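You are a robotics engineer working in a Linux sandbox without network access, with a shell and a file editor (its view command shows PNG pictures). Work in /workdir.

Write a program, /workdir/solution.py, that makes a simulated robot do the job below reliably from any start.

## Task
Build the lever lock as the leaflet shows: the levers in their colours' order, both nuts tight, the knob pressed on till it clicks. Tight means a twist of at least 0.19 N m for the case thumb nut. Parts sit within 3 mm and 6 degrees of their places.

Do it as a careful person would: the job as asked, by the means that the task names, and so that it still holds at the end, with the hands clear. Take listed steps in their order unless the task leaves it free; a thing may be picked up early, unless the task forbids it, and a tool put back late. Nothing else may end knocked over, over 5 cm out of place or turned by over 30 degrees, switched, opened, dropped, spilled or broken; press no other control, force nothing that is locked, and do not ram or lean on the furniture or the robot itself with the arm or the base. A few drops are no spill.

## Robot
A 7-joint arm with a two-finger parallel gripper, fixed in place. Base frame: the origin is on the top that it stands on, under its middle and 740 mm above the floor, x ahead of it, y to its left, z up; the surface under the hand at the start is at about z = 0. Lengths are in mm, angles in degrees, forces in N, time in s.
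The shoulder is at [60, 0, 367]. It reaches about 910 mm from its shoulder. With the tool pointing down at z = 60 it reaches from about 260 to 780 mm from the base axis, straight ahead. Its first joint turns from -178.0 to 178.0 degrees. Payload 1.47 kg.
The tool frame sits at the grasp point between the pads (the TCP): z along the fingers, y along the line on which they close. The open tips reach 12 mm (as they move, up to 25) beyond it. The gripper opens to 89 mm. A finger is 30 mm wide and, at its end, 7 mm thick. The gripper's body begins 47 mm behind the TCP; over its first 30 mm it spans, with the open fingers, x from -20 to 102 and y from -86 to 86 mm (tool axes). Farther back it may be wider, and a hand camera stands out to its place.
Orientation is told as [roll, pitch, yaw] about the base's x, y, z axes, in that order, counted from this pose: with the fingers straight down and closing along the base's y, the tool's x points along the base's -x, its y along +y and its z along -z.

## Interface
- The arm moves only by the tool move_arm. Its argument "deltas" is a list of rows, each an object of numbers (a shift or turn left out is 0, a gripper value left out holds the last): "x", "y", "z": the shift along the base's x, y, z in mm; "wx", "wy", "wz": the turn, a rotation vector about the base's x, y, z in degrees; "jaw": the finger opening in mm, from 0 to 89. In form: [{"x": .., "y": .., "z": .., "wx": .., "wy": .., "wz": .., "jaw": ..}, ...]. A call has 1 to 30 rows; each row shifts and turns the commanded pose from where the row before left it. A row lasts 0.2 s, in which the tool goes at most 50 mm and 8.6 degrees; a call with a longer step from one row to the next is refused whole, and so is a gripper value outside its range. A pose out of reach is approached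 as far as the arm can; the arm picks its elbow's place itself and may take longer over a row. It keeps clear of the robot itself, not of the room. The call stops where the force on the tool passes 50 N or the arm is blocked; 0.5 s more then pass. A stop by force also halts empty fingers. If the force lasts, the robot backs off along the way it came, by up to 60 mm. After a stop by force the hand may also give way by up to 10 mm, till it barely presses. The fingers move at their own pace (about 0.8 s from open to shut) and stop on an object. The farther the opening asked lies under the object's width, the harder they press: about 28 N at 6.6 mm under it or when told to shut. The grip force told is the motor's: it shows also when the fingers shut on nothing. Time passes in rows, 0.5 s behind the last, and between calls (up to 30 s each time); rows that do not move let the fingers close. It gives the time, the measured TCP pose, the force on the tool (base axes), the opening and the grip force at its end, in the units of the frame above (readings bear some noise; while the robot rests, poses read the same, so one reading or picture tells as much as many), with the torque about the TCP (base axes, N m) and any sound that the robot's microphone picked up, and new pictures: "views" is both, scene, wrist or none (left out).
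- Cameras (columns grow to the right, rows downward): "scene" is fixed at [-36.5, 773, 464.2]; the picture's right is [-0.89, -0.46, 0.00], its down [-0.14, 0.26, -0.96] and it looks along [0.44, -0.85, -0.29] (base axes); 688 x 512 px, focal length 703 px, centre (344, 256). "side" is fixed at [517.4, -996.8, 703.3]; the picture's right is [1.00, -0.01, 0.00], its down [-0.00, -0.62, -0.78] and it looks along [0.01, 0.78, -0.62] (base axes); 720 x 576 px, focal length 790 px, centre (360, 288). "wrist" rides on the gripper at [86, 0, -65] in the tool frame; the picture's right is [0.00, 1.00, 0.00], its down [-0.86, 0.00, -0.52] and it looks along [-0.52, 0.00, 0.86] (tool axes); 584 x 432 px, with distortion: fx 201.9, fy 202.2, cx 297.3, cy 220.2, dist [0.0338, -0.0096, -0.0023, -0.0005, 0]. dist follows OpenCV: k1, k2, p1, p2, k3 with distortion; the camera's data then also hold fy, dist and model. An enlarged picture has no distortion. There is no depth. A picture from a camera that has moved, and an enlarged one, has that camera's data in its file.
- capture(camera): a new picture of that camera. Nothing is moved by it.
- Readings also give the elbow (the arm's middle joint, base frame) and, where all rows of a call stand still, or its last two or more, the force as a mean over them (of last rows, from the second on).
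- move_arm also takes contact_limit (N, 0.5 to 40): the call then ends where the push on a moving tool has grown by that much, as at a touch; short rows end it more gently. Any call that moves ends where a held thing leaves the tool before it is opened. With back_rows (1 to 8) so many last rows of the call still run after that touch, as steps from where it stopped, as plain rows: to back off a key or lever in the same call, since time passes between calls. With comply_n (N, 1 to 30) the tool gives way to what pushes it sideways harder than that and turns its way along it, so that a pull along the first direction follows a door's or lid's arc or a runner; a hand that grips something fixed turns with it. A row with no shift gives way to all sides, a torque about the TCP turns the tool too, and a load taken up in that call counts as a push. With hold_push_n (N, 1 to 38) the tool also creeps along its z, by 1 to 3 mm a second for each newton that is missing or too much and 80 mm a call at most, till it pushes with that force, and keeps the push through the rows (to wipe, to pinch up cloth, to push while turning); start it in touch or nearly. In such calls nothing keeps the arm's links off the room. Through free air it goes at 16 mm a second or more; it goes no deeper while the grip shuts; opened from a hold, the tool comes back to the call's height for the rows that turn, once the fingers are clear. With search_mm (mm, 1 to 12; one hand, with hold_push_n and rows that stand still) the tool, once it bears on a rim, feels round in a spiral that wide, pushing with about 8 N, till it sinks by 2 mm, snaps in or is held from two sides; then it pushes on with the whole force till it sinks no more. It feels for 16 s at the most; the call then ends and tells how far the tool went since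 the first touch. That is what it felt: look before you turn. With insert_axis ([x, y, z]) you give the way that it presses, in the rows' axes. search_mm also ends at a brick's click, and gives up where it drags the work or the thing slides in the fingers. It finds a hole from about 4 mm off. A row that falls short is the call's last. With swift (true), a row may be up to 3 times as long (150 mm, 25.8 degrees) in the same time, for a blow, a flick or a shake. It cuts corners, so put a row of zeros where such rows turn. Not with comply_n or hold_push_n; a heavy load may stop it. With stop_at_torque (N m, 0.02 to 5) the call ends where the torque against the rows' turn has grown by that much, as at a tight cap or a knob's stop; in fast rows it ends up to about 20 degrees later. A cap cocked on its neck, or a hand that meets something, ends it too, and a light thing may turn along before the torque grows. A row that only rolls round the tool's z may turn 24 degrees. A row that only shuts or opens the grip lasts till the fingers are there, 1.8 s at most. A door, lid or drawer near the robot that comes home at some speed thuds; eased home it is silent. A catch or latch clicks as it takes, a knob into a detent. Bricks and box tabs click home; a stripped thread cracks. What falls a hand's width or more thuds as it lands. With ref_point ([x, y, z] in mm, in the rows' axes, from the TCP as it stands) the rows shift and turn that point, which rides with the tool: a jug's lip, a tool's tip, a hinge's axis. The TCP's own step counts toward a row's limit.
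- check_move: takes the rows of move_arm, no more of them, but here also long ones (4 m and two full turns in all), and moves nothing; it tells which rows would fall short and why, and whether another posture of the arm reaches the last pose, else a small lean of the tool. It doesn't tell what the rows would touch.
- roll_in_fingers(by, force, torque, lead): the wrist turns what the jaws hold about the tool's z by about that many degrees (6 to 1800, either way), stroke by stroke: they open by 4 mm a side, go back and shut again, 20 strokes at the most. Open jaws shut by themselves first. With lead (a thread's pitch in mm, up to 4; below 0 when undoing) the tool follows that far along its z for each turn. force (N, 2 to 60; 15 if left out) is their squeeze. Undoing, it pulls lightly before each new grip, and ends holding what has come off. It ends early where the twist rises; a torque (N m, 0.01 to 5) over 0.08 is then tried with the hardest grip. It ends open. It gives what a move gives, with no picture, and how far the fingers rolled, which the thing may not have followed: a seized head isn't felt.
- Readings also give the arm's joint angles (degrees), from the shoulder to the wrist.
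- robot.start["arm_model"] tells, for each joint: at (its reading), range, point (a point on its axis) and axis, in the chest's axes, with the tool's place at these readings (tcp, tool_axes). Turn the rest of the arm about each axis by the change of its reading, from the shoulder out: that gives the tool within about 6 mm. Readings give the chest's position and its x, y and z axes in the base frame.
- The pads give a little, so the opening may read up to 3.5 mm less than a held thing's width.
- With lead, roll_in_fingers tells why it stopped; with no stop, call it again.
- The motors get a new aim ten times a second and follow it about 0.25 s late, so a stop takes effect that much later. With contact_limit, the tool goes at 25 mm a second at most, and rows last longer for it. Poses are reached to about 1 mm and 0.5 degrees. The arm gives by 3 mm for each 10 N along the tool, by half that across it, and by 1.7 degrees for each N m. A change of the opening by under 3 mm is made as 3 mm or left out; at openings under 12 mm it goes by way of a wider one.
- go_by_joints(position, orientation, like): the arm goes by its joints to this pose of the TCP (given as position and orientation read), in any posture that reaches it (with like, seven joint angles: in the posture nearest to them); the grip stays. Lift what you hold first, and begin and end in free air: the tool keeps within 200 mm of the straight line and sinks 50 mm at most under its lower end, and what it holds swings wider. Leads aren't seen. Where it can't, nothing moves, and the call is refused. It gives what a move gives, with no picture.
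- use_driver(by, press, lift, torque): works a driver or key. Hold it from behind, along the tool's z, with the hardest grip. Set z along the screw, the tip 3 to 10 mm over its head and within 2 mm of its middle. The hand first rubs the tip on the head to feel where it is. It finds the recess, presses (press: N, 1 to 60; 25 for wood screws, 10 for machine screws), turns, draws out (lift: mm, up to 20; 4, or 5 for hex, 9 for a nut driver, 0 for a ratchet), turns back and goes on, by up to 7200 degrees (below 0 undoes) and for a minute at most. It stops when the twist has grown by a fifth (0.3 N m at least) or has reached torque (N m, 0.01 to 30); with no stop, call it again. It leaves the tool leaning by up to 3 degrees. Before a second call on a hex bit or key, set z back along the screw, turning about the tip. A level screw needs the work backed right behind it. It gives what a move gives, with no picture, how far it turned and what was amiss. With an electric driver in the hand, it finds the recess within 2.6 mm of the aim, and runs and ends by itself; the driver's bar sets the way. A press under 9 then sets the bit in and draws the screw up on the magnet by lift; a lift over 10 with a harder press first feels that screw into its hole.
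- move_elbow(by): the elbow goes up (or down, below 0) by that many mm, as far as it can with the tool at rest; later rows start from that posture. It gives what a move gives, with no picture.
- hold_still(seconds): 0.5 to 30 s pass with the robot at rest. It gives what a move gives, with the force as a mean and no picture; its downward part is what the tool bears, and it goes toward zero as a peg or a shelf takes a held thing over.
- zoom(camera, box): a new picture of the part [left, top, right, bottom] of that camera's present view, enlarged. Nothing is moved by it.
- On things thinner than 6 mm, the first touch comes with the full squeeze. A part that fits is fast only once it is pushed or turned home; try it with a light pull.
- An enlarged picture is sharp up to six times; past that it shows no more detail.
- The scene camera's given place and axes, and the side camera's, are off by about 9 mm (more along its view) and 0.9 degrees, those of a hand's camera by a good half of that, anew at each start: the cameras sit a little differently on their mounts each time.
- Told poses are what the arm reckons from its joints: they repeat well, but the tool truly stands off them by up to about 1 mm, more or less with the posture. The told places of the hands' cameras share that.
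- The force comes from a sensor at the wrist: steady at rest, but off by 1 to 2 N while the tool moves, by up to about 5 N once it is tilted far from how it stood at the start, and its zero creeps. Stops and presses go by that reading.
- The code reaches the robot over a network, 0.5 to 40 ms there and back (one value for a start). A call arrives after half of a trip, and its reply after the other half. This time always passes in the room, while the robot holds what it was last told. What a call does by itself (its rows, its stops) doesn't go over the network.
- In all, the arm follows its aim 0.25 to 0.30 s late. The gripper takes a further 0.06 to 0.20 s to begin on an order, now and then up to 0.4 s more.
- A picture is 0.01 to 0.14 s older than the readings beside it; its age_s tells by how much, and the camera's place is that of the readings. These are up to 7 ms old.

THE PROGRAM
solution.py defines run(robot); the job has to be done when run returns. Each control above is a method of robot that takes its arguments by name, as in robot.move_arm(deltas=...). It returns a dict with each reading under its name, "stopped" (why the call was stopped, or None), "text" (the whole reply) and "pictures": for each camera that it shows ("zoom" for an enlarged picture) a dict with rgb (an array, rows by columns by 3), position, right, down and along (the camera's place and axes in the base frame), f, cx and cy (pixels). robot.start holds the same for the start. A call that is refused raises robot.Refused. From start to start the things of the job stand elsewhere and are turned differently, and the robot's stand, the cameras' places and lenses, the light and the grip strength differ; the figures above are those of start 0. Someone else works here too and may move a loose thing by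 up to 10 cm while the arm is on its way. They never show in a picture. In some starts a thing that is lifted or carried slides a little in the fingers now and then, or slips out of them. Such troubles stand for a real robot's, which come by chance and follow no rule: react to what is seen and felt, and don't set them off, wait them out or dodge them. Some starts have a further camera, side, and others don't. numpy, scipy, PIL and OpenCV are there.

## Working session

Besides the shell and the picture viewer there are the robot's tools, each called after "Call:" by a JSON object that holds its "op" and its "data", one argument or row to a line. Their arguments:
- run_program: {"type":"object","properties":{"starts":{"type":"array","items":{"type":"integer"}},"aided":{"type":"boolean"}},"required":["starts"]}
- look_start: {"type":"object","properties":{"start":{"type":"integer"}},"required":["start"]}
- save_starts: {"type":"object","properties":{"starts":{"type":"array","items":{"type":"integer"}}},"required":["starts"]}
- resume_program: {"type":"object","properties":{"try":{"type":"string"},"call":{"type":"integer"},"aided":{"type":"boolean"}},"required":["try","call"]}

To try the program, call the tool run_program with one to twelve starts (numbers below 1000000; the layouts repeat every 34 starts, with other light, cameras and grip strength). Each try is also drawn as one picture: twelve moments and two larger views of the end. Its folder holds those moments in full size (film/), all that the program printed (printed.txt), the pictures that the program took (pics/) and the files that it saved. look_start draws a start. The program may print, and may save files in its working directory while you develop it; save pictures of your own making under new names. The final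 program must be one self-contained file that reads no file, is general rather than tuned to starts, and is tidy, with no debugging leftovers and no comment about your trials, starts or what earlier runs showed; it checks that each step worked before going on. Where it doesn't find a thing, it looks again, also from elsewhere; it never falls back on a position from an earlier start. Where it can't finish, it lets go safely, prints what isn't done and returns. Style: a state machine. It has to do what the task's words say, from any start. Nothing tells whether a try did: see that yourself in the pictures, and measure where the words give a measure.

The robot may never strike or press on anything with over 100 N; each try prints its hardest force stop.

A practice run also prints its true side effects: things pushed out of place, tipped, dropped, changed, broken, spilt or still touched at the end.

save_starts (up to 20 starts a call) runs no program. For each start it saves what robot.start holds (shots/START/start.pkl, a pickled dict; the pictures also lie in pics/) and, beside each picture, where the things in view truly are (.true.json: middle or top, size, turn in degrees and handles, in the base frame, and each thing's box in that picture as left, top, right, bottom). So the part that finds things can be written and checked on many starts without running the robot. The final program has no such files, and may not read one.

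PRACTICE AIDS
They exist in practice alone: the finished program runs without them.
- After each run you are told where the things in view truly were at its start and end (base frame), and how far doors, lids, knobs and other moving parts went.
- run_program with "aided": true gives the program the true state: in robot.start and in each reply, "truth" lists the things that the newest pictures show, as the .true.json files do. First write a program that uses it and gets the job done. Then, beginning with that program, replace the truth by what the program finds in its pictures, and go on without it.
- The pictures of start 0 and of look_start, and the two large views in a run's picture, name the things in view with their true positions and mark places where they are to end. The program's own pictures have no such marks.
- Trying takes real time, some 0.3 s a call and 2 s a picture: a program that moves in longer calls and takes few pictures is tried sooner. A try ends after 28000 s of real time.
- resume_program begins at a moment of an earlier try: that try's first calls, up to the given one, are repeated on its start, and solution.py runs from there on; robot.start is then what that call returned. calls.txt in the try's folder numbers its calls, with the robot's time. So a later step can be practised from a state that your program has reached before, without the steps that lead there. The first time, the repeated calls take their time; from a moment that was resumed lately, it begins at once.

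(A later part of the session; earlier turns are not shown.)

```bash
cd /workdir; cat src/g_find.py src/i_work.py
```

```text
# ----------------------------------------------------------------------------------------- finding things

BINS = 8                    # edge directions told apart in the coarse search
SURE, LIKELY = 0.5, 0.4     # the scores from which a part counts as seen: from afar, and from close by
FAINT = 0.25                # the score under which a fit means nothing
SHAKES = np.kron(np.diag([4, 4, 5, 14, 14, 20]), [[1], [-1]])      # steps that may lead out of a poor fit
ANY_WAY_UP = tuple(unit([up for up in lattice(*[(-1, 0, 1)] * 3) if up.any()]))


class Relief:
    """The evidence for level edges at any height over a patch of the table, fused from several viewpoints."""
    CELL, LAYER, BORDER = 1.5, 3.0, 70

    def __init__(self, stations, low, high, frame):
        self.frame, self.low = frame, np.array(low, float) - self.BORDER * self.CELL
        self.size = ((np.array(high) - low) / self.CELL).astype(int) + 2 * self.BORDER
        self.grounds = [self.ground(views) for views in stations]
        self.layers = {}

    def ground(self, views):
        """A station's edges as they fall on the table, by direction, and where it saw the table."""
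        half = self.CELL / 2
        plane = self.frame @ shift(*self.low - half / 2) @ np.diag([half, half, 1, 1])
        maps, seen = np.zeros((BINS, *self.size), np.float32), np.zeros(self.size, np.float32)
        for view in views:
            free = cv2.erode(view.spread(view.unscreened, plane, 2 * self.size), np.ones((3, 3)))
            y, x, width, height = (np.array(cv2.boundingRect(free)) + 1) // 2
            if min(width, height) < 8:
                continue
            fine = np.s_[2 * x:2 * (x + height - 1), 2 * y:2 * (y + width - 1)]
            coarse = np.s_[x:x + height - 1, y:y + width - 1]
            rgb, claimed = (view.spread(image, plane @ shift(2 * x, 2 * y), free[fine].shape)
                            for image in (cv2.GaussianBlur(view.rgb, (0, 0), 0.6), view.claimed))
            gy, gx = slopes_of(rgb, 0.5)
            new = free[fine] * (1 - claimed)
            xx, xy, yy = (np.einsum("ijk,ijk->ij", a, b) * new for a, b in ((gx, gx), (gx, gy), (gy, gy)))
            for number, angle in enumerate(np.arange(BINS) * np.pi / BINS):
                c, s = float(np.cos(angle)), float(np.sin(angle))
                across = np.abs(c * c * xx + 2 * c * s * xy + s * s * yy)
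                strength = np.maximum(np.sqrt(across) - 1.2 * np.sqrt(np.abs(xx + yy - across)) - 1, 0)
                strength = cv2.dilate(strength / (strength + 10), np.ones((3, 3)))
                strength = cv2.GaussianBlur(strength, (0, 0), 1.2)[::2, ::2]
                maps[number][coarse] = np.maximum(maps[number][coarse], strength)
            seen[coarse] = np.maximum(seen[coarse], free[fine][::2, ::2])
        maps = [m - 0.7 * cv2.blur(m, (9, 9)) for m in maps]
        return undo(self.frame, views[0].eye), [np.uint8(100 * m + 100.5) for m in maps + [seen]]

    def layer(self, number):
        if number not in self.layers:
            total = np.full((BINS + 1, *self.size), -100 * len(self.grounds), np.int16)
            for eye, maps in self.grounds:
                scale = eye[2] / (eye[2] - number * self.LAYER)
                x, y = (eye[:2] - self.low) / self.CELL * (1 - scale)
                total += [cv2.warpAffine(m, np.array([[scale, 0, y], [0, scale, x]]), m.shape[::-1], borderValue=100,
                                         flags=cv2.INTER_LINEAR | cv2.WARP_INVERSE_MAP) for m in maps]
            shares = np.float32(150 / np.maximum(total[BINS], min(150, 100 * len(self.grounds))))
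            self.layers[number] = np.int8(total[:BINS] * shares)
        return self.layers[number]

    def matches(self, shape, up, levels):
        """How well a shape's outline from above matches at each spot as it rests one way up; and in which pose."""
        width, height = self.size - 2 * self.BORDER
        best, poses = np.zeros((width, height), np.int32), []
        pose = aligning(up + 1e-4 * EY, EZ) @ shift(*-shape.middle)
        pose = shift(z=-apply(pose, shape.hull)[:, 2].min()) @ pose
        points, along, weight = shape.contour(undo(pose, 2000 * EZ))
        weight = evened(weight, along @ pose[:3, :3].T)
        chosen = np.searchsorted(np.cumsum(weight), (np.arange(64) + 0.5) / 64 * weight.sum())
        points, along = apply(pose, points[chosen]), along[chosen] @ pose[:3, :3].T
        for yaw in span(0, 360, min(30, np.degrees(3.5 / norm(points[:, :2]).max())))[:-1]:
            cells = np.int32(np.round(apply(turn(z=yaw), points)[:, :2] / self.CELL)) + self.BORDER
            bins = np.int32(np.round((heading(along.T) + yaw + 90) / 180 * BINS)) % BINS
            for level in levels:
                layers = np.int32(np.round((points[:, 2] + level) / self.LAYER))
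                score = np.zeros((width, height), np.int16)
                for (x, y), number, direction in zip(np.clip(cells, 0, 2 * self.BORDER), layers, bins):
                    score += self.layer(number)[direction, x:x + width, y:y + height]
                np.maximum(best, (np.int32(score) << 14) + len(poses), out=best)
                poses.append(shift(z=level) @ turn(z=yaw) @ pose)
        return best, poses

    def search(self, shape, ups, levels, count, rivals=3):
        """For each of the spots where a shape matches best, its best poses with different ways up."""
        maps, poses = zip(*(self.matches(shape, up, levels) for up in ups))
        maps, radius = np.array(maps), int(max(0.4 * shape.radius, 9) / self.CELL)
        for _ in range(count):
            peak = np.unravel_index(maps.argmax(), maps.shape)[1:]
            corner = np.maximum(np.array(peak) - radius, 0)
            near = maps[:, corner[0]:peak[0] + radius + 1, corner[1]:peak[1] + radius + 1]
            found = []
            for way in np.argsort(-near.max((1, 2)))[:rivals]:
                cell = corner + np.unravel_index(near[way].argmax(), near[way].shape)
                place = self.low + (cell + self.BORDER) * self.CELL
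                found.append(self.frame @ shift(*place) @ poses[way][near[way].max() % (1 << 14)])
            near[:] = 0
            yield found


def showing(stations, body):
    """Of each station, the fewest views that show all that it saw of a body."""
    views = []
    for station in stations:
        shown = np.array([view.shows(view.project(body.hull)) for view in station])
        for _ in range(2):
            best = shown.sum(1).argmax()
            if shown[best].mean() > 0.1:
                views.append(station[best])
                shown &= ~shown[best]
    return views


def at_rest(body):
    """The pose in which a body comes to lie if it is let go on a level top."""
    up = body.pose[:3, :3] @ body.shape.settled(body.pose[2, :3])
    pose = nudged(body.pose, np.r_[0, 0, 0, rotation_vector(aligning(up, EZ))], body.middle)
    return shift(z=body.hull[:, 2].min() - apply(pose, body.shape.hull)[:, 2].min()) @ pose


def strongest(fits):
    """The fit that the pictures bear out best; of two equal scores, the one from more edges counts for more."""
    return max(fits, key=lambda fit: fit.score * np.sqrt(fit.seen))


def best_fit(kind, guesses, views, others, kit, slack):
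    """The best fit of a part near any of the guesses or their look-alikes; it favours one that lies flat."""
    terrain = Terrain(kit, others, apply(guesses[0], kind.shape.middle), kind.shape.radius + 45, 1.5)

    def fitted(pose, reach, spread=(3, 3, 3, 10, 10, 10)):
        fit = refine(Body(kind.shape, pose), views, others, spread, reach=reach, slack=slack, most=450)
        skin = apply(fit.pose, kind.shape.skin)
        sunk = (ground(kit, skin[:, 0], skin[:, 1], 2) - skin[:, 2]).max()
        afloat = -terrain.lifts([np.eye(4)], skin)[0, 3]
        wedged = 60 * max(map(Body(kind.shape, fit.pose).overlap, others))
        return fit._replace(score=fit.score * np.exp(-max(sunk - 1, afloat - 1, wedged - 1, 0) / (50 * slack)))

    fit = strongest([fitted(guess, 3.0) for guess in guesses])
    for step in SHAKES:
        if 0.2 < fit.score < SURE:
            fit = strongest([fit, fitted(nudged(fit.pose, step, apply(fit.pose, kind.shape.middle)), 5.0)])
    fit = strongest([fit] + [fitted(fit.pose @ like, 2.0) for like in kind.likes])
    up = min(kind.rests, key=lambda up: angle_between(up, fit.pose[2, :3]))
    if np.abs(up).max() < 1 or angle_between(up, fit.pose[2, :3]) > 8:
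        return fit
    upright = rotation_vector(aligning(fit.pose[:3, :3] @ up, EZ))
    flat = nudged(fit.pose, np.r_[0, 0, 0, upright], apply(fit.pose, kind.shape.middle))
    foot = apply(flat, kind.shape.hull)[:, 2].min() - kit[2, 3]
    level = min((0, MAT_TOP, *(home[2, 3] for home in kind.homes)), key=lambda level: abs(level - foot))
    if abs(level - foot) > 4:
        return fit
    flat = fitted(shift(z=level - foot) @ flat, 2.5, (3, 3, 0.3, 0.15, 0.15, 10))
    return flat if flat.score > fit.score - 0.04 else fit


def sight_parts(parts, stations, fixed, kit, area, rigour):
    """The fits of these parts' kinds that the views offer, the best first.

    With rigour 0 the parts are taken to lie on the table or the mat, with 1 also on other things, with 2 in any way.
    """
    sightings, sure = [], []
    views = [view for station in stations for view in station]

    def note(kind, fit):
        sightings.append((kind, fit))
        body = Body(kind.shape, fit.pose)
        if fit.score > SURE + 0.05 and not any(body.clashes(other) for other in fixed + sure):
            sure.append(body)
            for view in views:
                view.claim([body])

    def missing(kind):
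        return wanted[kind] - sum(body.shape is kind.shape for body in sure)

    for view in views:
        view.claim([Body(BARE_MAT, kit), *fixed])
    wanted = Counter(part.kind for part in parts)
    for kind in wanted:
        known = [part.pose for part in parts if part.kind is kind and part.pose is not None]
        for pose in [kit @ home for home in kind.homes] + known:
            body = Body(kind.shape, pose)
            fit = refine(body, showing(stations, body), fixed, (1, 1, 0.3, 0.2, 0.2, 3), reach=2, slack=0.3, most=450)
            note(kind, fit._replace(score=1.2 * fit.score))
    relief = Relief(stations, *area, kit)
    for kind in filter(missing, wanted):
        levels = (0, MAT_TOP, *{home[2, 3] for home in kind.homes}) + (rigour > 0) * (22, FLOOR, 42, 52, WALL_TOP + 4)
        spots = relief.search(kind.shape, kind.rests + (rigour > 1) * ANY_WAY_UP, levels, 50, 3 + rigour)
        free = ([pose for pose in poses if max(map(Body(kind.shape, pose).overlap, fixed + sure)) < 0.03 + 0.1 * rigour]
                for poses in spots)
        for number, poses in enumerate(islice(filter(None, free), 10 + 5 * rigour)):
            if missing(kind) > 0 or number < 2:
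                note(kind, best_fit(kind, poses, showing(stations, Body(kind.shape, poses[0])), fixed + sure, kit, 0.3))
    return sorted((pair for pair in sightings if pair[1].score > FAINT), key=lambda pair: -pair[1].score)


def colours_on(pose, stretch, views):
    """The colours along a stretch of a lever's upper face, from each view that shows all of it."""
    spots = apply(pose, lattice(span(*stretch, 0.5), span(-6, 6, 0.5), (3 * (pose[2, 2] > 0),)))
    return [np.float32(sample(view.rgb, view.project(spots)[None])[0]) for view in views
            if view.shows(view.project(spots)).all() and not view.screens.hide(spots, view.eye).any()]


def face_up(pose, views):
    """Whether a lever lies with its number and its paint upward; its back is plain brass."""
    contrasts = [np.percentile(norm(colours - np.median(colours, 0)), 90) / (norm(np.median(colours, 0)) + 20)
                 for colours in colours_on(pose, (49.5, 57.5), views)]
    return np.mean(contrasts or 1) > 0.2


def paint_misses(pose, views):
    """How far the colour at a lever's round end is off each of the paints."""
    colour = np.median(np.vstack(colours_on(pose, (8, 19), views) + [np.ones(3)]), axis=0) + 1
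    return {f"{name} lever": norm(colour / colour.sum() - paint) for name, paint in PAINTS.items()}


def sort_levers(levers, stations):
    """Deals the poses found for levers out among the levers by their colours."""
    poses, costs = [lever.pose for lever in levers if lever.pose is not None], []
    for pose in poses:
        views = showing(stations, Body(LEVER.shape, pose))
        misses, trust = paint_misses(pose, views), 1 if face_up(pose, views) else 0.1
        costs.append([trust * misses[lever.name] ** 2 for lever in levers])
    for lever in levers:
        lever.pose = None
    for found, number in zip(*linear_sum_assignment(np.reshape(costs, (len(poses), len(levers))))):
        levers[number].pose = poses[found]


def fit_in_hand(guess, view, others, tool, play):
    """Fits a held part: where it is expected, or else where it may have slid to between the pads."""
    def fitted(poses, spread, reach):
        return [refine(Body(guess.shape, pose), [view], others, spread, tool, reach) for pose in poses]

    fit, = fitted([guess.pose], (0.4, 0.5, 0.3, 1, 1, play), 1.4)
    slid = strongest(fitted([guess.pose, raised(guess.pose, -4)], (2, 0.5, 2, 1, 6, 1.5 * play), 3))
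    if max(fit.score, slid.score) < LIKELY:
        pads = tool @ shift(z=15)
        poses = [raised(pads @ turn(0, swing, spin) @ inverse(pads) @ guess.pose, -fall)
                 for swing, spin, fall in lattice(range(-45, 46, 15), (-20, 0, 20), (0, 7, 14))]
        slid = strongest([slid] + fitted(poses, (4, 2, 4, 3, 10, 10), 5))
    return slid if slid.score > fit.score + 0.06 else fit


def fit_in_seat(seated, views, others):
    """Fits a part that has been let go at its seat: there, or else held up above it."""
    fit = refine(seated, views, others, (0.6, 0.6, 0.3, 0.5, 0.5, 3), reach=1.5)
    high = [refine(Body(seated.shape, shift(z=height) @ seated.pose), views, others, (1, 1, 2, 5, 5, 4), reach=3)
            for height in (0, 3, 6, 10)]
    high = max([fit] + [f for f in high if f.pose[2, 3] > seated.pose[2, 3] - 0.8], key=lambda fit: fit.score)
    return high if high.score > fit.score + 0.06 else fit


def calibrated(eyes, cases):
    """The camera's true mount and the kit's pose, from the case's poses as seen from the told camera poses."""
    corners = lattice((-75, 100), (-58, 58), (45,))
    seen = [undo(eye, apply(case, corners)) for eye, case in zip(eyes, cases)]
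    first = shift(*cases[0][:2, 3]) @ turn(z=heading(cases[0][:3, 0]))

    def poses(x):
        return shift(*x[:3]) @ turn(*x[3:6]), first @ shift(*x[6:9]) @ turn(*x[9:])

    def misses(x):
        mount, kit = poses(x)
        rows = [(apply(eye @ mount, points) - apply(kit, corners)).ravel() / 0.5 for eye, points in zip(eyes, seen)]
        return np.r_[np.concatenate(rows), x / (8, 8, 8, 1, 1, 1, 99, 99, 0.3, 0.03, 0.03, 99)]

    result = least_squares(misses, np.zeros(12), loss="soft_l1")
    return *poses(result.x), 0.5 * np.median(np.abs(result.fun))


# ---------------------------------------------------------------------------------- moving and looking about

HEADROOM = 58       # nothing that may have been moved unseen stands higher than this


class Failure(Exception):
    """A step did not work."""


def over(pose, terrain, points):
    """A pose raised till the points are well clear of all that is below."""
    return raised(pose, max(terrain.lifts([pose], points)[0, -1] + 10, 0))


def route(start, goal, terrain, points):
    """Poses that lead up from start, round the shoulder at a safe height, and down to the goal."""
    a, b = polar(start), polar(goal)
    length = max(norm(goal[:3, 3] - start[:3, 3]), 2.4 * norm((b - a)[3:]))
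    legs = int(np.clip(length / 70, 1, 8))
    steps = 1 + int(length / 12 / legs)
    way = np.linspace(a, b, legs * steps + 1)
    rise = terrain.lifts([from_polar(*at) for at in way], points)[:, -1] + 10
    safe = maximum_filter1d(np.where(rise > 0, way[:, 2] + rise, 0), 2 * steps + 1)[::steps]
    way = way[::steps]
    way[:, 2] = np.maximum(way[:, 2], np.minimum(np.maximum.accumulate(safe), np.maximum.accumulate(safe[::-1])[::-1]))
    return [from_polar(*at) for at in way] + [goal]


class Worker:
    """Travels and looks, clear of everything that is known to stand around."""

    def __init__(self, robot):
        self.arm = Arm(robot)
        self.kit = None
        self.parts = parts_list()
        self.part = None            # the part in work
        self.held = None            # its pose in the tool's frame while the fingers hold it
        self.held_width = 0.0

    def bodies(self, without=None):
        fixed = [] if self.kit is None else [Body(CASE, self.kit), Body(HOLDERS, self.kit)]
        return fixed + [part.body for part in self.parts if part is not without and part.pose is not None]

    def overall(self, without=None):
        terrain = Terrain(self.kit, self.bodies(without if self.held is None else self.part), 400 * EX, 900, 2.0)
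        terrain.heights[1:-1, 1:-1] = np.maximum(terrain.heights[1:-1, 1:-1], HEADROOM - 10)
        return terrain

    def outline(self, opening=0, held=None):
        """Points on the hand and on what it holds, in the tool's frame."""
        points, held = hand_points(round(opening or self.arm.opening)), self.held if held is None else held
        return points if held is None else np.vstack([points, apply(held, self.part.kind.shape.skin)])

    def travel(self, goal, then=(), jaw=None):
        """Goes to a pose in free air if the arm can, and can then go on through further poses."""
        arm, terrain = self.arm, self.overall()
        points = self.outline() if self.held is not None else mitten_points(round(max(arm.opening, jaw or 0)))
        if arm.flipped and self.held is None:
            spot = from_polar(heading(apply(self.kit, (-60, -200, 0)) - SHOULDER), HANDY, 240, 0)
            arm.move(*route(raised(arm.aim, max(240 - arm.aim[2, 3], 0)), spot, terrain, points))
            arm.go_by_joints(spot)
        path = route(arm.aim, goal, terrain, points)
        if self.held is None and not arm.chain.solve(path[1:] + list(then))[1].all():
            return False
        arm.raise_elbow(0.5)
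        if not arm.can_follow(path + list(then)):
            arm.raise_elbow(0.03)
            if not arm.can_follow(path + list(then)):
                return False
        if not arm.move(*path, jaw=jaw, rest=2, stride=48 if self.held is None else 30):
            self.check_grip()
            raise Failure("the arm was stopped on its way")
        return True

    def rise(self):
        """Goes straight up till the hand is clear of everything."""
        self.grope(over(self.arm.aim, self.overall(), self.outline(WIDE_OPEN)), 25, 5)

    def viewpoints(self, point, distance):
        """Tool poses that the arm can take to look at a point, and their lines of sight."""
        poses, sights = [], []
        for roll, lean, slant in lattice(range(-135, 136, 45), (-16, 0, 18, 36), np.radians((10, 26))):
            axes = from_polar(heading(point - SHOULDER), 0, 0, roll, 0, -lean)[:3, :3]
            sights.append(axes @ (-np.sin(slant), 0, np.cos(slant)))
            poses.append(rigid(axes, point - distance * sights[-1] - axes @ CAMERA[:3, 3]))
        poses, sights = np.array(poses), np.array(sights)
        joints, good = self.arm.chain.solve(poses)
        good &= (joints[:, 5] > 12) & (self.overall().room(poses, mitten_points(WIDE_OPEN), 10) >= 10)
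        return poses[good], sights[good]

    def face(self, point, distances, preference):
        """Goes to the viewpoint that the preference, a cost of its polar pose and line of sight, likes best."""
        options, roll = [], polar(self.arm.aim)[3]
        for distance in distances:
            options += [(preference(polar(pose), sight) + abs(polar(pose)[3] - roll) / 20 + distance / 4, pose, sight)
                        for pose, sight in zip(*self.viewpoints(point, distance))]
        for _, pose, sight in sorted(options, key=lambda option: option[0])[:6]:
            if self.travel(pose, jaw=WIDE_OPEN):
                return sight
        return None

    def overview(self, point, tile, aside=0):
        """Four views that together show the table around a point, from above it or a little aside."""
        def preference(at, sight):
            return angle_between(sight, -EZ) + (380 - at[2]) / 3

        if self.face(point + aside, (230 + tile, 190 + tile), preference) is None:
            return []
        across, along = unit(self.arm.tool[:3, 1] * (1, 1, 0)), unit(np.cross(self.arm.tool[:3, 1], EZ))
        return [self.arm.zoom(point + 1.35 * tile * a * across + tile * b * along, 1.1 * tile)
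                for a, b in lattice((-1, 1), (-1, 1))]

    def close_ups(self, body, count, margin):
        """Close views of a body from several sides."""
        views, sights = [], []

        def preference(at, sight):
            apart = min([angle_between(sight, other) for other in sights] + [45])
            hidden = STAND.hide(body.hull, body.middle - 200 * sight).mean()
            return max(angle_between(sight, -EZ), 25) - 2 * apart + 100 * hidden

        for _ in range(count):
            sight = self.face(body.middle, (165, 200, 250), preference)
            if sight is not None:
                sights.append(sight)
                views.append(self.arm.zoom(body.hull, margin))
        return views

    def examine(self, part, credible):
        """Looks closely at the place where a part is thought to be; tells its pose, if it is there, and the views.

        In its seat a part's edges run close to those of others, so there none of them are claimed.
        """
        kind, body, others, near_seat = part.kind, part.body, self.bodies(part), part.near_seat(self.kit)
        views = self.close_ups(body, 2, 16)
        if not views:
            return None, views
        for view in () if near_seat else views:
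            view.claim([Body(BARE_MAT, self.kit), *others])
        place = undo(self.kit, body.middle)
        relief = Relief([[view] for view in views], place[:2] - 22, place[:2] + 22, self.kit)
        level = max(body.hull[:, 2].min() - self.kit[2, 3], 0)
        guesses = next(relief.search(kind.shape, kind.rests, (level,), 1, len(kind.rests)))
        fit = best_fit(kind, [part.pose] + guesses, views, others, self.kit, 0.2)
        return kind.nearest(fit.pose, part.pose) if fit.score > (LIKELY if near_seat else credible) else None, views

    def grope(self, goal, limit=3.0, stride=1.5):
        """A slow move that ends at a touch; tells whether it got to the goal."""
        arrived = self.arm.move(goal, stride=stride, swing=2, contact_limit=limit)
        self.check_grip()
        return arrived

    def check_grip(self):
        if self.held is not None and (abs(self.arm.opening - self.held_width) > 4 or not self.holding()):
            self.held_width = self.arm.opening
            raise Failure(f"the {self.part.name} slipped")

    def holding(self):
        return self.held is not None and self.arm.opening > 1.5

    def check_hold(self):
        """Finds how the part sits in the fingers by now; tells whether that could be seen."""
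        kind, tool = self.part.kind, self.arm.tool
        guess = Body(kind.shape, tool @ self.held)
        fit = fit_in_hand(guess, self.arm.zoom(guess.hull, 8), self.bodies(self.part), tool, kind.play)
        if fit.score > FAINT:
            self.held = inverse(tool) @ fit.pose
        return fit.score > FAINT

    def check_kit(self, point):
        """The kit's pose as it shows from where the hand is now. If it has been pushed, what is built goes along."""
        view, case = self.arm.zoom(point, 50), Body(CASE, self.kit)
        others = self.bodies(self.part)[2:]
        others.append(self.part.body if self.held is None else Body(self.part.kind.shape, self.arm.tool @ self.held))
        fit = refine(case, [view], others, (0.5, 0.5, 0.25, 0.03, 0.03, 0.08), reach=1.4, most=4000)
        pushed = refine(case, [view], others, (4, 4, 0.25, 0.03, 0.03, 1.5), reach=6, most=4000)
        if pushed.score > max(fit.score + 0.08, 0.3):
            for part in self.parts:
                if part.done:
                    part.pose = pushed.pose @ inverse(self.kit) @ part.pose
            self.kit = pushed.pose
            return self.kit
        return fit.pose if fit.score > FAINT else self.kit
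```

```bash
cd /workdir; cat src/j_job.py
```

```text
# ------------------------------------------------------------------------------------------------ the job

TRIES = 12                  # how often one part may be begun
SURVEY = ((-180, 10), (-160, -200), (0, -210), (0, 10), (160, 20), (160, -200), (320, -190), (380, -80), (300, 20))
WORK_PLACE = (((-320, -340), (450, 165)), ((-420, -420), (520, 175)))     # searched at first, and later on
NUT_WIDTH = NUT.handles[0].width
SNUG, TIGHT = 0.09, 0.19    # twists in N m: of a nut that has come down on the cover, and of a tight one
PUSHES = (8, 14, 20, 26, 32, 38, 38)    # in N, on the knob
STROKES = 26                # the half turns that a nut may take
SEARCH = [radius * np.array([np.cos(2.4 * n), np.sin(2.4 * n)]) for n, radius in enumerate(0.32 * np.arange(22) ** 0.5)]
FAILURES = 20               # how many steps may fail in all


class Job(Worker):
    """The state machine: each state does one step, checks it and returns the next state."""

    def __init__(self, robot):
        super().__init__(robot)
        self.plan = self.planner = None
        self.surveys = self.tries = self.failures = self.strokes = 0
        self.snug = False       # whether the nut in work has come down on the cover
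        self.idle_twist = 0.0   # what the wrist reads with the fingers free

    def start(self):
        """Draws the hand in, away from whatever may stand around, and turns it to the middle of its range."""
        arm = self.arm
        at = polar(arm.aim)
        at[3] += 360 * round((arm.reading["joint angles"][6] - at[3]) / 360)
        inside = np.r_[np.clip(at[0], -70, 10), 370, 300, at[3], 0, 0]
        way = np.vstack([np.linspace(at, inside, 4), np.linspace(inside, inside * (1, 1, 1, 0, 0, 0), 5)])
        arm.move(*(from_polar(*at) for at in way))
        arm.raise_elbow()
        return self.find_case

    def find_case(self):
        arm = self.arm
        for azimuth in (-10, -40, 20):
            way = np.linspace(polar(arm.aim), (azimuth, 360, 300, 0, 0, -25), 4)
            arm.move(*(from_polar(*at) for at in way), jaw=WIDE_OPEN, rest=2)
            spots = [apply(shift(SHOULDER[0]) @ turn(z=azimuth), spot) for spot in lattice((350, 560), (-280, 0, 280), (0,))]
            views = [arm.zoom(spot, 130) for spot in spots]
            relief = Relief([views], (250, -450), (750, 450), np.eye(4))
            for pose, in relief.search(CASE, UP, (MAT_TOP,), 3):
                fit = refine(Body(CASE, pose), views, spread=(5, 5, 10, 1, 1, 4), reach=5, slack=0.4)
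                if fit.score > 0.3 and fit.seen > 300:
                    self.kit = arm.chain.kit = fit.pose
                    return self.calibrate
        raise Failure("the lock case was not found")

    def calibrate(self):
        """Looks at the case from many sides to learn where it stands and how the camera sits on the hand."""
        eyes, cases, miss = [], [], np.inf
        for roll, lean in ((0, 0), (45, 18), (135, 0), (90, -16), (-45, 18), (-135, 0), (-90, 18), (0, -16)):
            point = apply(self.kit, (10, 0, 45))
            if self.face(point, (210,), lambda at, sight: abs(at[3] - roll) + 2 * abs(at[5] + lean)) is None:
                continue
            view = self.arm.zoom(apply(self.kit, lattice((-70, 100), (-55, 55), (50,))), 2)
            fit = max((refine(Body(CASE, self.kit), [view], spread=(6, 6, 6, 1, 1, 1), reach=reach, most=2000)
                       for reach in (2, 5, 12)), key=lambda fit: fit.score)
            if fit.score > 0.3:
                eyes.append(view.pose @ inverse(self.arm.mount))
                cases.append(eyes[-1] @ inverse(view.pose) @ fit.pose)
                self.arm.mount, self.kit, miss = calibrated(eyes, cases)
        if len(eyes) < 4 or miss > 0.5:
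            self.kit, self.arm.mount = None, np.eye(4)
            raise Failure("the views of the case do not agree")
        return self.survey

    def survey(self):
        """Looks over the whole work place, each time from other spots, and finds all the loose parts."""
        again = min(self.surveys, 1)
        aside = apply(turn(z=140 * self.surveys), (45 * again, 0, 0))
        stations = [self.overview(apply(self.kit, aside + (x, y, 0)), 100) for x, y in SURVEY]
        loose = [part for part in self.parts if not part.done and (part is not self.part or part.pose is None)]
        self.surveys += 1
        self.identify(loose, stations, WORK_PLACE[again], again)
        return self.next_part

    def seek(self):
        """Looks for the part around the place where it was lost; it may lie there in any way."""
        point = np.r_[self.part.lost_at[:2], 20]
        stations = [self.overview(point, 55, apply(turn(z=angle + 50 * self.tries), (70, 0, 0)))
                    for angle in (0, 120, 240)]
        place = undo(self.kit, point)[:2]
        self.identify([self.part], stations, (place - 110, place + 110), 2)
        return self.survey if self.part.pose is None else self.next_part

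    def identify(self, parts, stations, area, rigour):
        """Takes the best sightings that do not get in each other's way; looks closer at the doubtful ones."""
        stations, doubts = [views for views in stations if views], Counter()
        fixed = self.bodies()[:2] + [part.body for part in self.parts if part not in parts and part.pose is not None]
        sightings = sight_parts(parts, stations, fixed, self.kit, area, rigour) if stations else []
        for part in parts:
            part.lose()
        for kind, fit in sightings:
            part = next((part for part in parts if part.kind is kind and part.pose is None), None)
            if part is None or any(Body(kind.shape, fit.pose).overlap(other) > 0.06 for other in self.bodies()):
                continue
            if fit.score < SURE and doubts[kind] < 4:
                doubts[kind] += 1
                part.pose = fit.pose
                part.pose, _ = self.examine(part, self.credible)
            elif fit.score >= SURE:
                part.pose = fit.pose
        sort_levers([part for part in parts if part.kind is LEVER], stations)

    @property
    def credible(self):
        """The score from which a close look is believed; it sinks as the search goes on."""
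        return LIKELY - 0.015 * max(self.tries - 2, 0)

    def next_part(self):
        part = next((part for part in self.parts if not part.done), None)
        if part is None:
            return self.finish
        if part is not self.part:
            self.part, self.tries = part, 0
        self.tries += 1
        if self.tries > TRIES or self.failures >= FAILURES:
            return self.finish
        return self.inspect if part.pose is not None else self.survey if part.lost_at is None else self.seek

    def inspect(self):
        """Looks closely at the part in work."""
        part = self.part
        pose, views = self.examine(part, self.credible)
        seen = part
        if pose is not None and part.kind is LEVER:
            seen, pose = self.read_lever(pose, views)
        if pose is None or seen.done:
            part.lose()
            return self.seek
        part.pose, seen.pose = seen.pose, pose      # two levers that were mistaken for each other change places
        if seen is not part:
            return self.next_part
        if norm(part.body.middle - self.kit[:3, 3]) < 130:
            self.check_kit(part.body.middle)
        if part.sits(self.kit):
            return self.seated
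        if part.fast:
            raise Failure(f"the {part.name} is fast but does not sit as it should")
        self.planner = Planner(self.arm.chain, self.kit, self.bodies(part), part)
        return self.choose_grip

    def read_lever(self, pose, views):
        """Tells which lever has been seen, and its pose; the outline is the same both ways up, but not the print."""
        printed, misses = face_up(pose, views), paint_misses(pose, views)
        lever = min(self.parts, key=lambda part: misses.get(part.name, np.inf)) if printed else self.part
        return lever, pose if printed == (pose[2, 2] > 0) else pose @ LEVER_OVER

    def choose_grip(self):
        self.plan = self.planner.plan()
        if self.plan is None or len(self.part.refused) > 15:
            self.part.refused = ()
            raise Failure(f"no grip was found for the {self.part.name}")
        if self.plan.seating and self.part.kind is NUT:
            spin = polar(self.plan.target @ self.plan.grip)[3] - polar(self.on_nut())[3]
            self.plan = self.plan._replace(target=self.plan.target @ turn(z=spin))
        return self.approach

    def approach(self):
        """Goes over the part and looks whether it still lies as it did."""
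        arm, part, plan = self.arm, self.part, self.plan
        grip, end = part.pose @ plan.grip, plan.target @ plan.grip
        terrain, laden = self.overall(part), self.outline(plan.width, inverse(plan.grip))
        hover = over(withdrawn(grip, 25), self.overall(), mitten_points(round(plan.opening)))
        onward = [withdrawn(grip, 25), grip, *route(grip, over(end, terrain, laden), terrain, laden), end]
        if not self.travel(hover, onward, plan.opening):
            part.refused += (grip,)
            return self.choose_grip
        view = arm.zoom(part.body.hull, 6)
        fit = refine(part.body, [view], self.bodies(part), (0.7, 0.7, 0.3, 0.3, 0.3, 1.5), reach=2)
        if fit.score < 0.7 * LIKELY:
            return self.next_part
        part.pose = fit.pose
        return self.pick

    def pick(self):
        """Shuts the fingers on the part; a flat one is taken with their tips down on the table."""
        arm, part, plan = self.arm, self.part, self.plan
        grip = part.pose @ plan.grip
        flat = part.body.hull[:, 2].max() - apply(grip, hand_points(round(plan.width)))[:, 2].min() < 4
        if self.grope(withdrawn(grip, 25), 4, 5) and not self.grope(raised(grip, -2.5 * flat), 3, 2.5) and not flat:
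            arm.move(withdrawn(arm.aim, 0.7))
        if norm(grip[:3, 3] - arm.tool[:3, 3]) > 2.5 + flat:
            part.refused += (grip,)
            raise Failure(f"the fingers met something on their way to the {part.name}")
        arm.grip(0)
        if not -plan.give < arm.opening - plan.width < 2:
            raise Failure(f"the fingers did not close on the {part.name}")
        self.held, self.held_width = inverse(arm.tool) @ part.pose, arm.opening
        return self.lift

    def lift(self):
        """Lifts the part clear of what is around it; from under the stand's edge it is drawn out first."""
        way, hull = [self.arm.aim], self.part.body.hull
        if STAND.gaps(lift(hull[:, :2], STAND_TOP))[0] < 4:
            way += [raised(way[0], 6), shift(STAND_FRONT + 6 - hull[:, 0].min(), 0, 6) @ way[0]]
        rise = self.planner.around.lifts(way[-1:], self.outline())[0, -3]
        if not all(self.grope(pose, 25, 5) for pose in way[1:] + [raised(way[-1], np.clip(rise, 0, 60) + 12)]):
            self.held = None
            raise Failure(f"the {self.part.name} is stuck")
        self.check_hold()
        return self.carry

    def bring(self):
        """Takes the part over the place where it is to go, if the arm can."""
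        goal = self.plan.target @ inverse(self.held)
        return self.travel(over(goal, self.overall(), self.outline()), [goal])

    def carry(self):
        if not self.bring():
            raise Failure(f"the {self.part.name} cannot be brought to its place")
        return self.insert if self.plan.seating else self.set_down

    def set_down(self):
        self.check_hold()
        target = self.plan.target @ inverse(self.held)
        if self.grope(raised(target, 8), 4, 5):
            self.grope(raised(target, -2))
        return self.release

    def insert(self):
        """Lowers the part into its seat; where it is held up, tries again a little aside."""
        arm, part, target = self.arm, self.part, self.plan.target
        seat, terrain = inverse(self.kit) @ target, Terrain(self.kit, self.bodies(part), target[:3, 3])
        hand, offsets = hand_points(round(self.plan.width + RELEASE_SPARE)), list(SEARCH)
        self.check_hold()
        hold, arm.clicked = self.held, False    # each look starts from this hold, so that its errors do not add up
        for _ in SEARCH:
            goal, aside = target @ inverse(self.held), offsets.pop(0)
            entry = max(terrain.lifts([goal], self.outline())[0, -4], 0) + 9
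            if arm.aim[2, 3] < goal[2, 3] + entry:
                self.grope(raised(arm.aim, goal[2, 3] + entry - arm.aim[2, 3]), 15, 4)
            self.grope(raised(goal, entry), 4, 5)
            self.held = hold
            if not self.check_hold():
                raise Failure(f"the {part.name} cannot be made out in the fingers")
            if norm(apply(self.held - hold, part.kind.shape.hull)).max() > 2:
                hold = self.held
            falls = terrain.lifts([target @ inverse(self.held)], hand)[0, :3] + 0.8
            slid = norm(step_between(self.held, inverse(self.plan.grip), part.kind.shape.middle)) > 5
            if slid and falls[0] > part.kind.drop + 2:
                raise Failure(f"the {part.name} has slid too far in the fingers")
            fall = np.clip(falls[falls < part.kind.drop + 2].max(initial=falls[0]), -1, part.kind.drop)
            goal = self.check_kit(target[:3, 3]) @ shift(*aside) @ seat @ inverse(self.held)
            arm.settle(raised(goal, entry))
            free = arm.force
            self.grope(raised(goal, fall), 2.5)
            if arm.tool[2, 3] - goal[2, 3] < max(fall, 0) + 1.8 + part.kind.proud:
                return self.start_thread if part.kind is NUT else self.release
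            nudge = ((arm.force - free) @ self.kit[:3, :3])[:2]
            if norm(nudge) > 0.5 and norm(aside) < 1.6:
                offsets.insert(0, aside + 0.55 * unit(nudge))
        raise Failure(f"the {part.name} does not go into its seat")

    def release(self):
        arm, part = self.arm, self.part
        part.pose, self.held = arm.tool @ self.held, None
        self.let_go(self.plan.width)
        if self.plan.seating:
            return self.verify
        part.pose, part.releases = at_rest(part.body), (*part.releases, part.pose[2, :3])
        return self.next_part

    def open_fingers(self, width, spare):
        """Opens the fingers beyond a part's width, as far as there is room."""
        arm = self.arm
        terrain = Terrain(self.kit, self.bodies(self.part), arm.tool[:3, 3], 150)
        openings = [min(round(width + more), WIDE_OPEN) for more in np.linspace(spare, RELEASE_SPARE, 6)]
        roomy = [opening for opening in openings if terrain.room([arm.tool], hand_points(opening), -1.5)[0] >= 1]
        arm.grip(max((roomy + openings[-1:])[0], 12))

    def let_go(self, width):
        self.open_fingers(width, 12)
        self.grope(withdrawn(self.arm.aim, 25), 8, 5)
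        self.arm.move(raised(self.arm.aim, 25), rest=2)

    def verify(self):
        """Looks whether the part sits in its seat."""
        part = self.part
        seated = Body(part.kind.shape, part.kind.nearest(self.kit @ part.seat, part.pose))
        fit = fit_in_seat(seated, [self.arm.zoom(seated.hull, 10)], self.bodies(part))
        part.pose = fit.pose
        return self.seated if fit.score > LIKELY and part.sits(self.kit) else self.next_part

    def seated(self):
        part = self.part
        if part.kind.proud and not part.fast:
            return self.reach_nut if part.kind is NUT else self.press
        part.done = True
        return self.next_part

    def on_nut(self, turned=0.0, height=0.0):
        """The tool's pose at a nut's stud, so far into a half turn whose ends are clear of the cover's boss."""
        azimuth, radius, seat = polar(self.kit @ self.part.seat @ DOWN)[:3]
        roll = np.clip((azimuth - heading(self.kit[:3, 0])) % 180 - 180, -150, -30)
        return from_polar(azimuth, radius, seat + 4.5 + tip_reach(NUT_WIDTH) + height, roll + turned)

    def start_thread(self):
        """Gives the nut half a turn about its own axis under a light push, so that the thread takes."""
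        arm, axis = self.arm, (self.arm.tool @ self.held)[:3, 3]
        arm.move(*(nudged(arm.aim, np.r_[np.zeros(5), -angle], axis) for angle in span(30, 180, 30)), hold_push_n=3)
        arm.aim = arm.tool
        self.part.pose, self.held, self.strokes, self.snug = arm.tool @ self.held, None, 0, False
        return self.regrip

    def reach_nut(self):
        if not self.travel(self.on_nut(0, 30), [self.on_nut(), self.on_nut(90), self.on_nut(180)], NUT_WIDTH + 7):
            raise Failure(f"the {self.part.name} is out of reach")
        self.strokes, self.snug = 0, False
        return self.regrip

    def regrip(self):
        """Opens the fingers, turns them back above the cover's boss and takes the nut anew."""
        arm = self.arm
        self.strokes += 1
        if self.strokes > STROKES:
            raise Failure(f"the {self.part.name} does not get tight")
        self.open_fingers(NUT_WIDTH, 7)
        turned = wrapped(polar(arm.aim)[3] - polar(self.on_nut(90))[3]) + 90
        arm.move(self.on_nut(turned, 10), rest=0)
        arm.roll(-turned, jaw=NUT_WIDTH + 7)
        if not self.grope(self.on_nut(), 4, 5):
            raise Failure(f"the fingers met something on their way to the {self.part.name}")
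        self.idle_twist = arm.twist
        arm.grip(0)
        if not -4 < arm.opening - NUT_WIDTH < 1.5:
            raise Failure(f"the fingers did not close on the {self.part.name}")
        return self.tighten if self.snug else self.screw

    def screw(self):
        """Runs the nut down by half a turn, or till it is snug."""
        self.snug = not self.arm.roll(180, stop_at_torque=SNUG)
        return self.regrip

    def tighten(self):
        """Turns the nut as hard as the grip allows, then feels in small steps whether that is tight."""
        arm, twists = self.arm, []
        arm.roll(35, swing=4, rest=0)
        for _ in range(25):
            arm.roll(2, rest=0)
            twists.append(arm.twist - self.idle_twist)
            if twists[-1] > TIGHT + max(0.08 - 0.004 * len(twists), 0.02):
                self.part.fast = True
                self.let_go(NUT_WIDTH)
                return self.verify
        self.snug = max(twists) > SNUG
        return self.regrip

    def press(self):
        """Presses on the knob with the shut fingers, harder and harder, till it clicks."""
        arm, knob = self.arm, self.part
        top = rigid(place=apply(knob.pose, 2 * knob.kind.shape.middle)) @ DOWN
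        azimuth, radius, height = polar(top)[:3]
        touch = from_polar(azimuth, radius, height + tip_reach(0), np.clip(polar(arm.aim)[3], -90, 90))
        if not self.travel(raised(touch, 20), [touch], 0):
            raise Failure("the knob is out of reach")
        if self.grope(raised(touch, -4)):
            raise Failure("the fingers did not meet the knob")
        for push in PUSHES:
            drift = (touch - arm.tool)[:2, 3]
            arm.move(shift(*drift) @ arm.aim, stride=1, rest=8, hold_push_n=push)
            if arm.clicked:
                break
        arm.move(raised(arm.aim, 50), stride=8, rest=2)
        arm.aim = arm.tool
        knob.fast = arm.clicked
        return self.verify if knob.fast else self.next_part

    def recover(self):
        """Frees the hand after a step that failed, and has a new look around."""
        arm, part = self.arm, self.part
        if self.kit is None:
            return self.start
        if self.holding():
            return self.park
        if self.held is not None:
            part.pose, self.held = arm.tool @ self.held, None
            return self.trace_fall
        if arm.reading["gripper_force"] > 5:
            self.open_fingers(arm.opening, 8)
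        self.rise()
        return self.survey

    def trace_fall(self):
        """A part that has been dropped may have fallen into its seat; else it is sought."""
        part = self.part
        self.rise()
        if not part.near_seat(self.kit):
            part.lose()
            return self.seek
        part.pose = part.kind.nearest(self.kit @ part.seat, part.pose)
        return self.next_part

    def park(self):
        """Takes a part that will not go where it should to a free spot, to grip it anew."""
        self.rise()
        for target in self.planner.parkings(self.arm.tool @ self.held, inverse(self.held)):
            self.plan = self.plan._replace(target=target, seating=False)
            if self.bring():
                return self.set_down
        self.put_down()
        return self.trace_fall

    def put_down(self):
        """Lowers what the fingers hold till it touches, and lets it go."""
        arm, part = self.arm, self.part
        arm.move(raised(arm.aim, -150), stride=4, contact_limit=3)
        part.pose, self.held = arm.tool @ self.held, None
        self.let_go(self.held_width)

    def finish(self):
        """Puts down what the fingers still hold, right where they are, and takes the hand clear."""
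        arm = self.arm
        if self.holding():
            self.put_down()
        arm.move(raised(arm.aim, np.clip(260 - arm.aim[2, 3], 0, 100)))
        return self.report

    def report(self):
        missing = [part.name for part in self.parts if not part.done]
        print("Not done: " + ", ".join(missing) if missing else "The lock is built.")

    def after(self, failure):
        """The state that follows on a failure."""
        print(f"Trouble: {failure}")
        self.failures += 1
        beyond = self.failures - FAILURES
        return self.recover if beyond <= 0 else self.finish if beyond == 1 else self.report


def run(robot):
    job = Job(robot)
    state = job.start
    while state:
        try:
            state = state()
        except (Failure, robot.Refused) as failure:
            state = job.after(failure)
```

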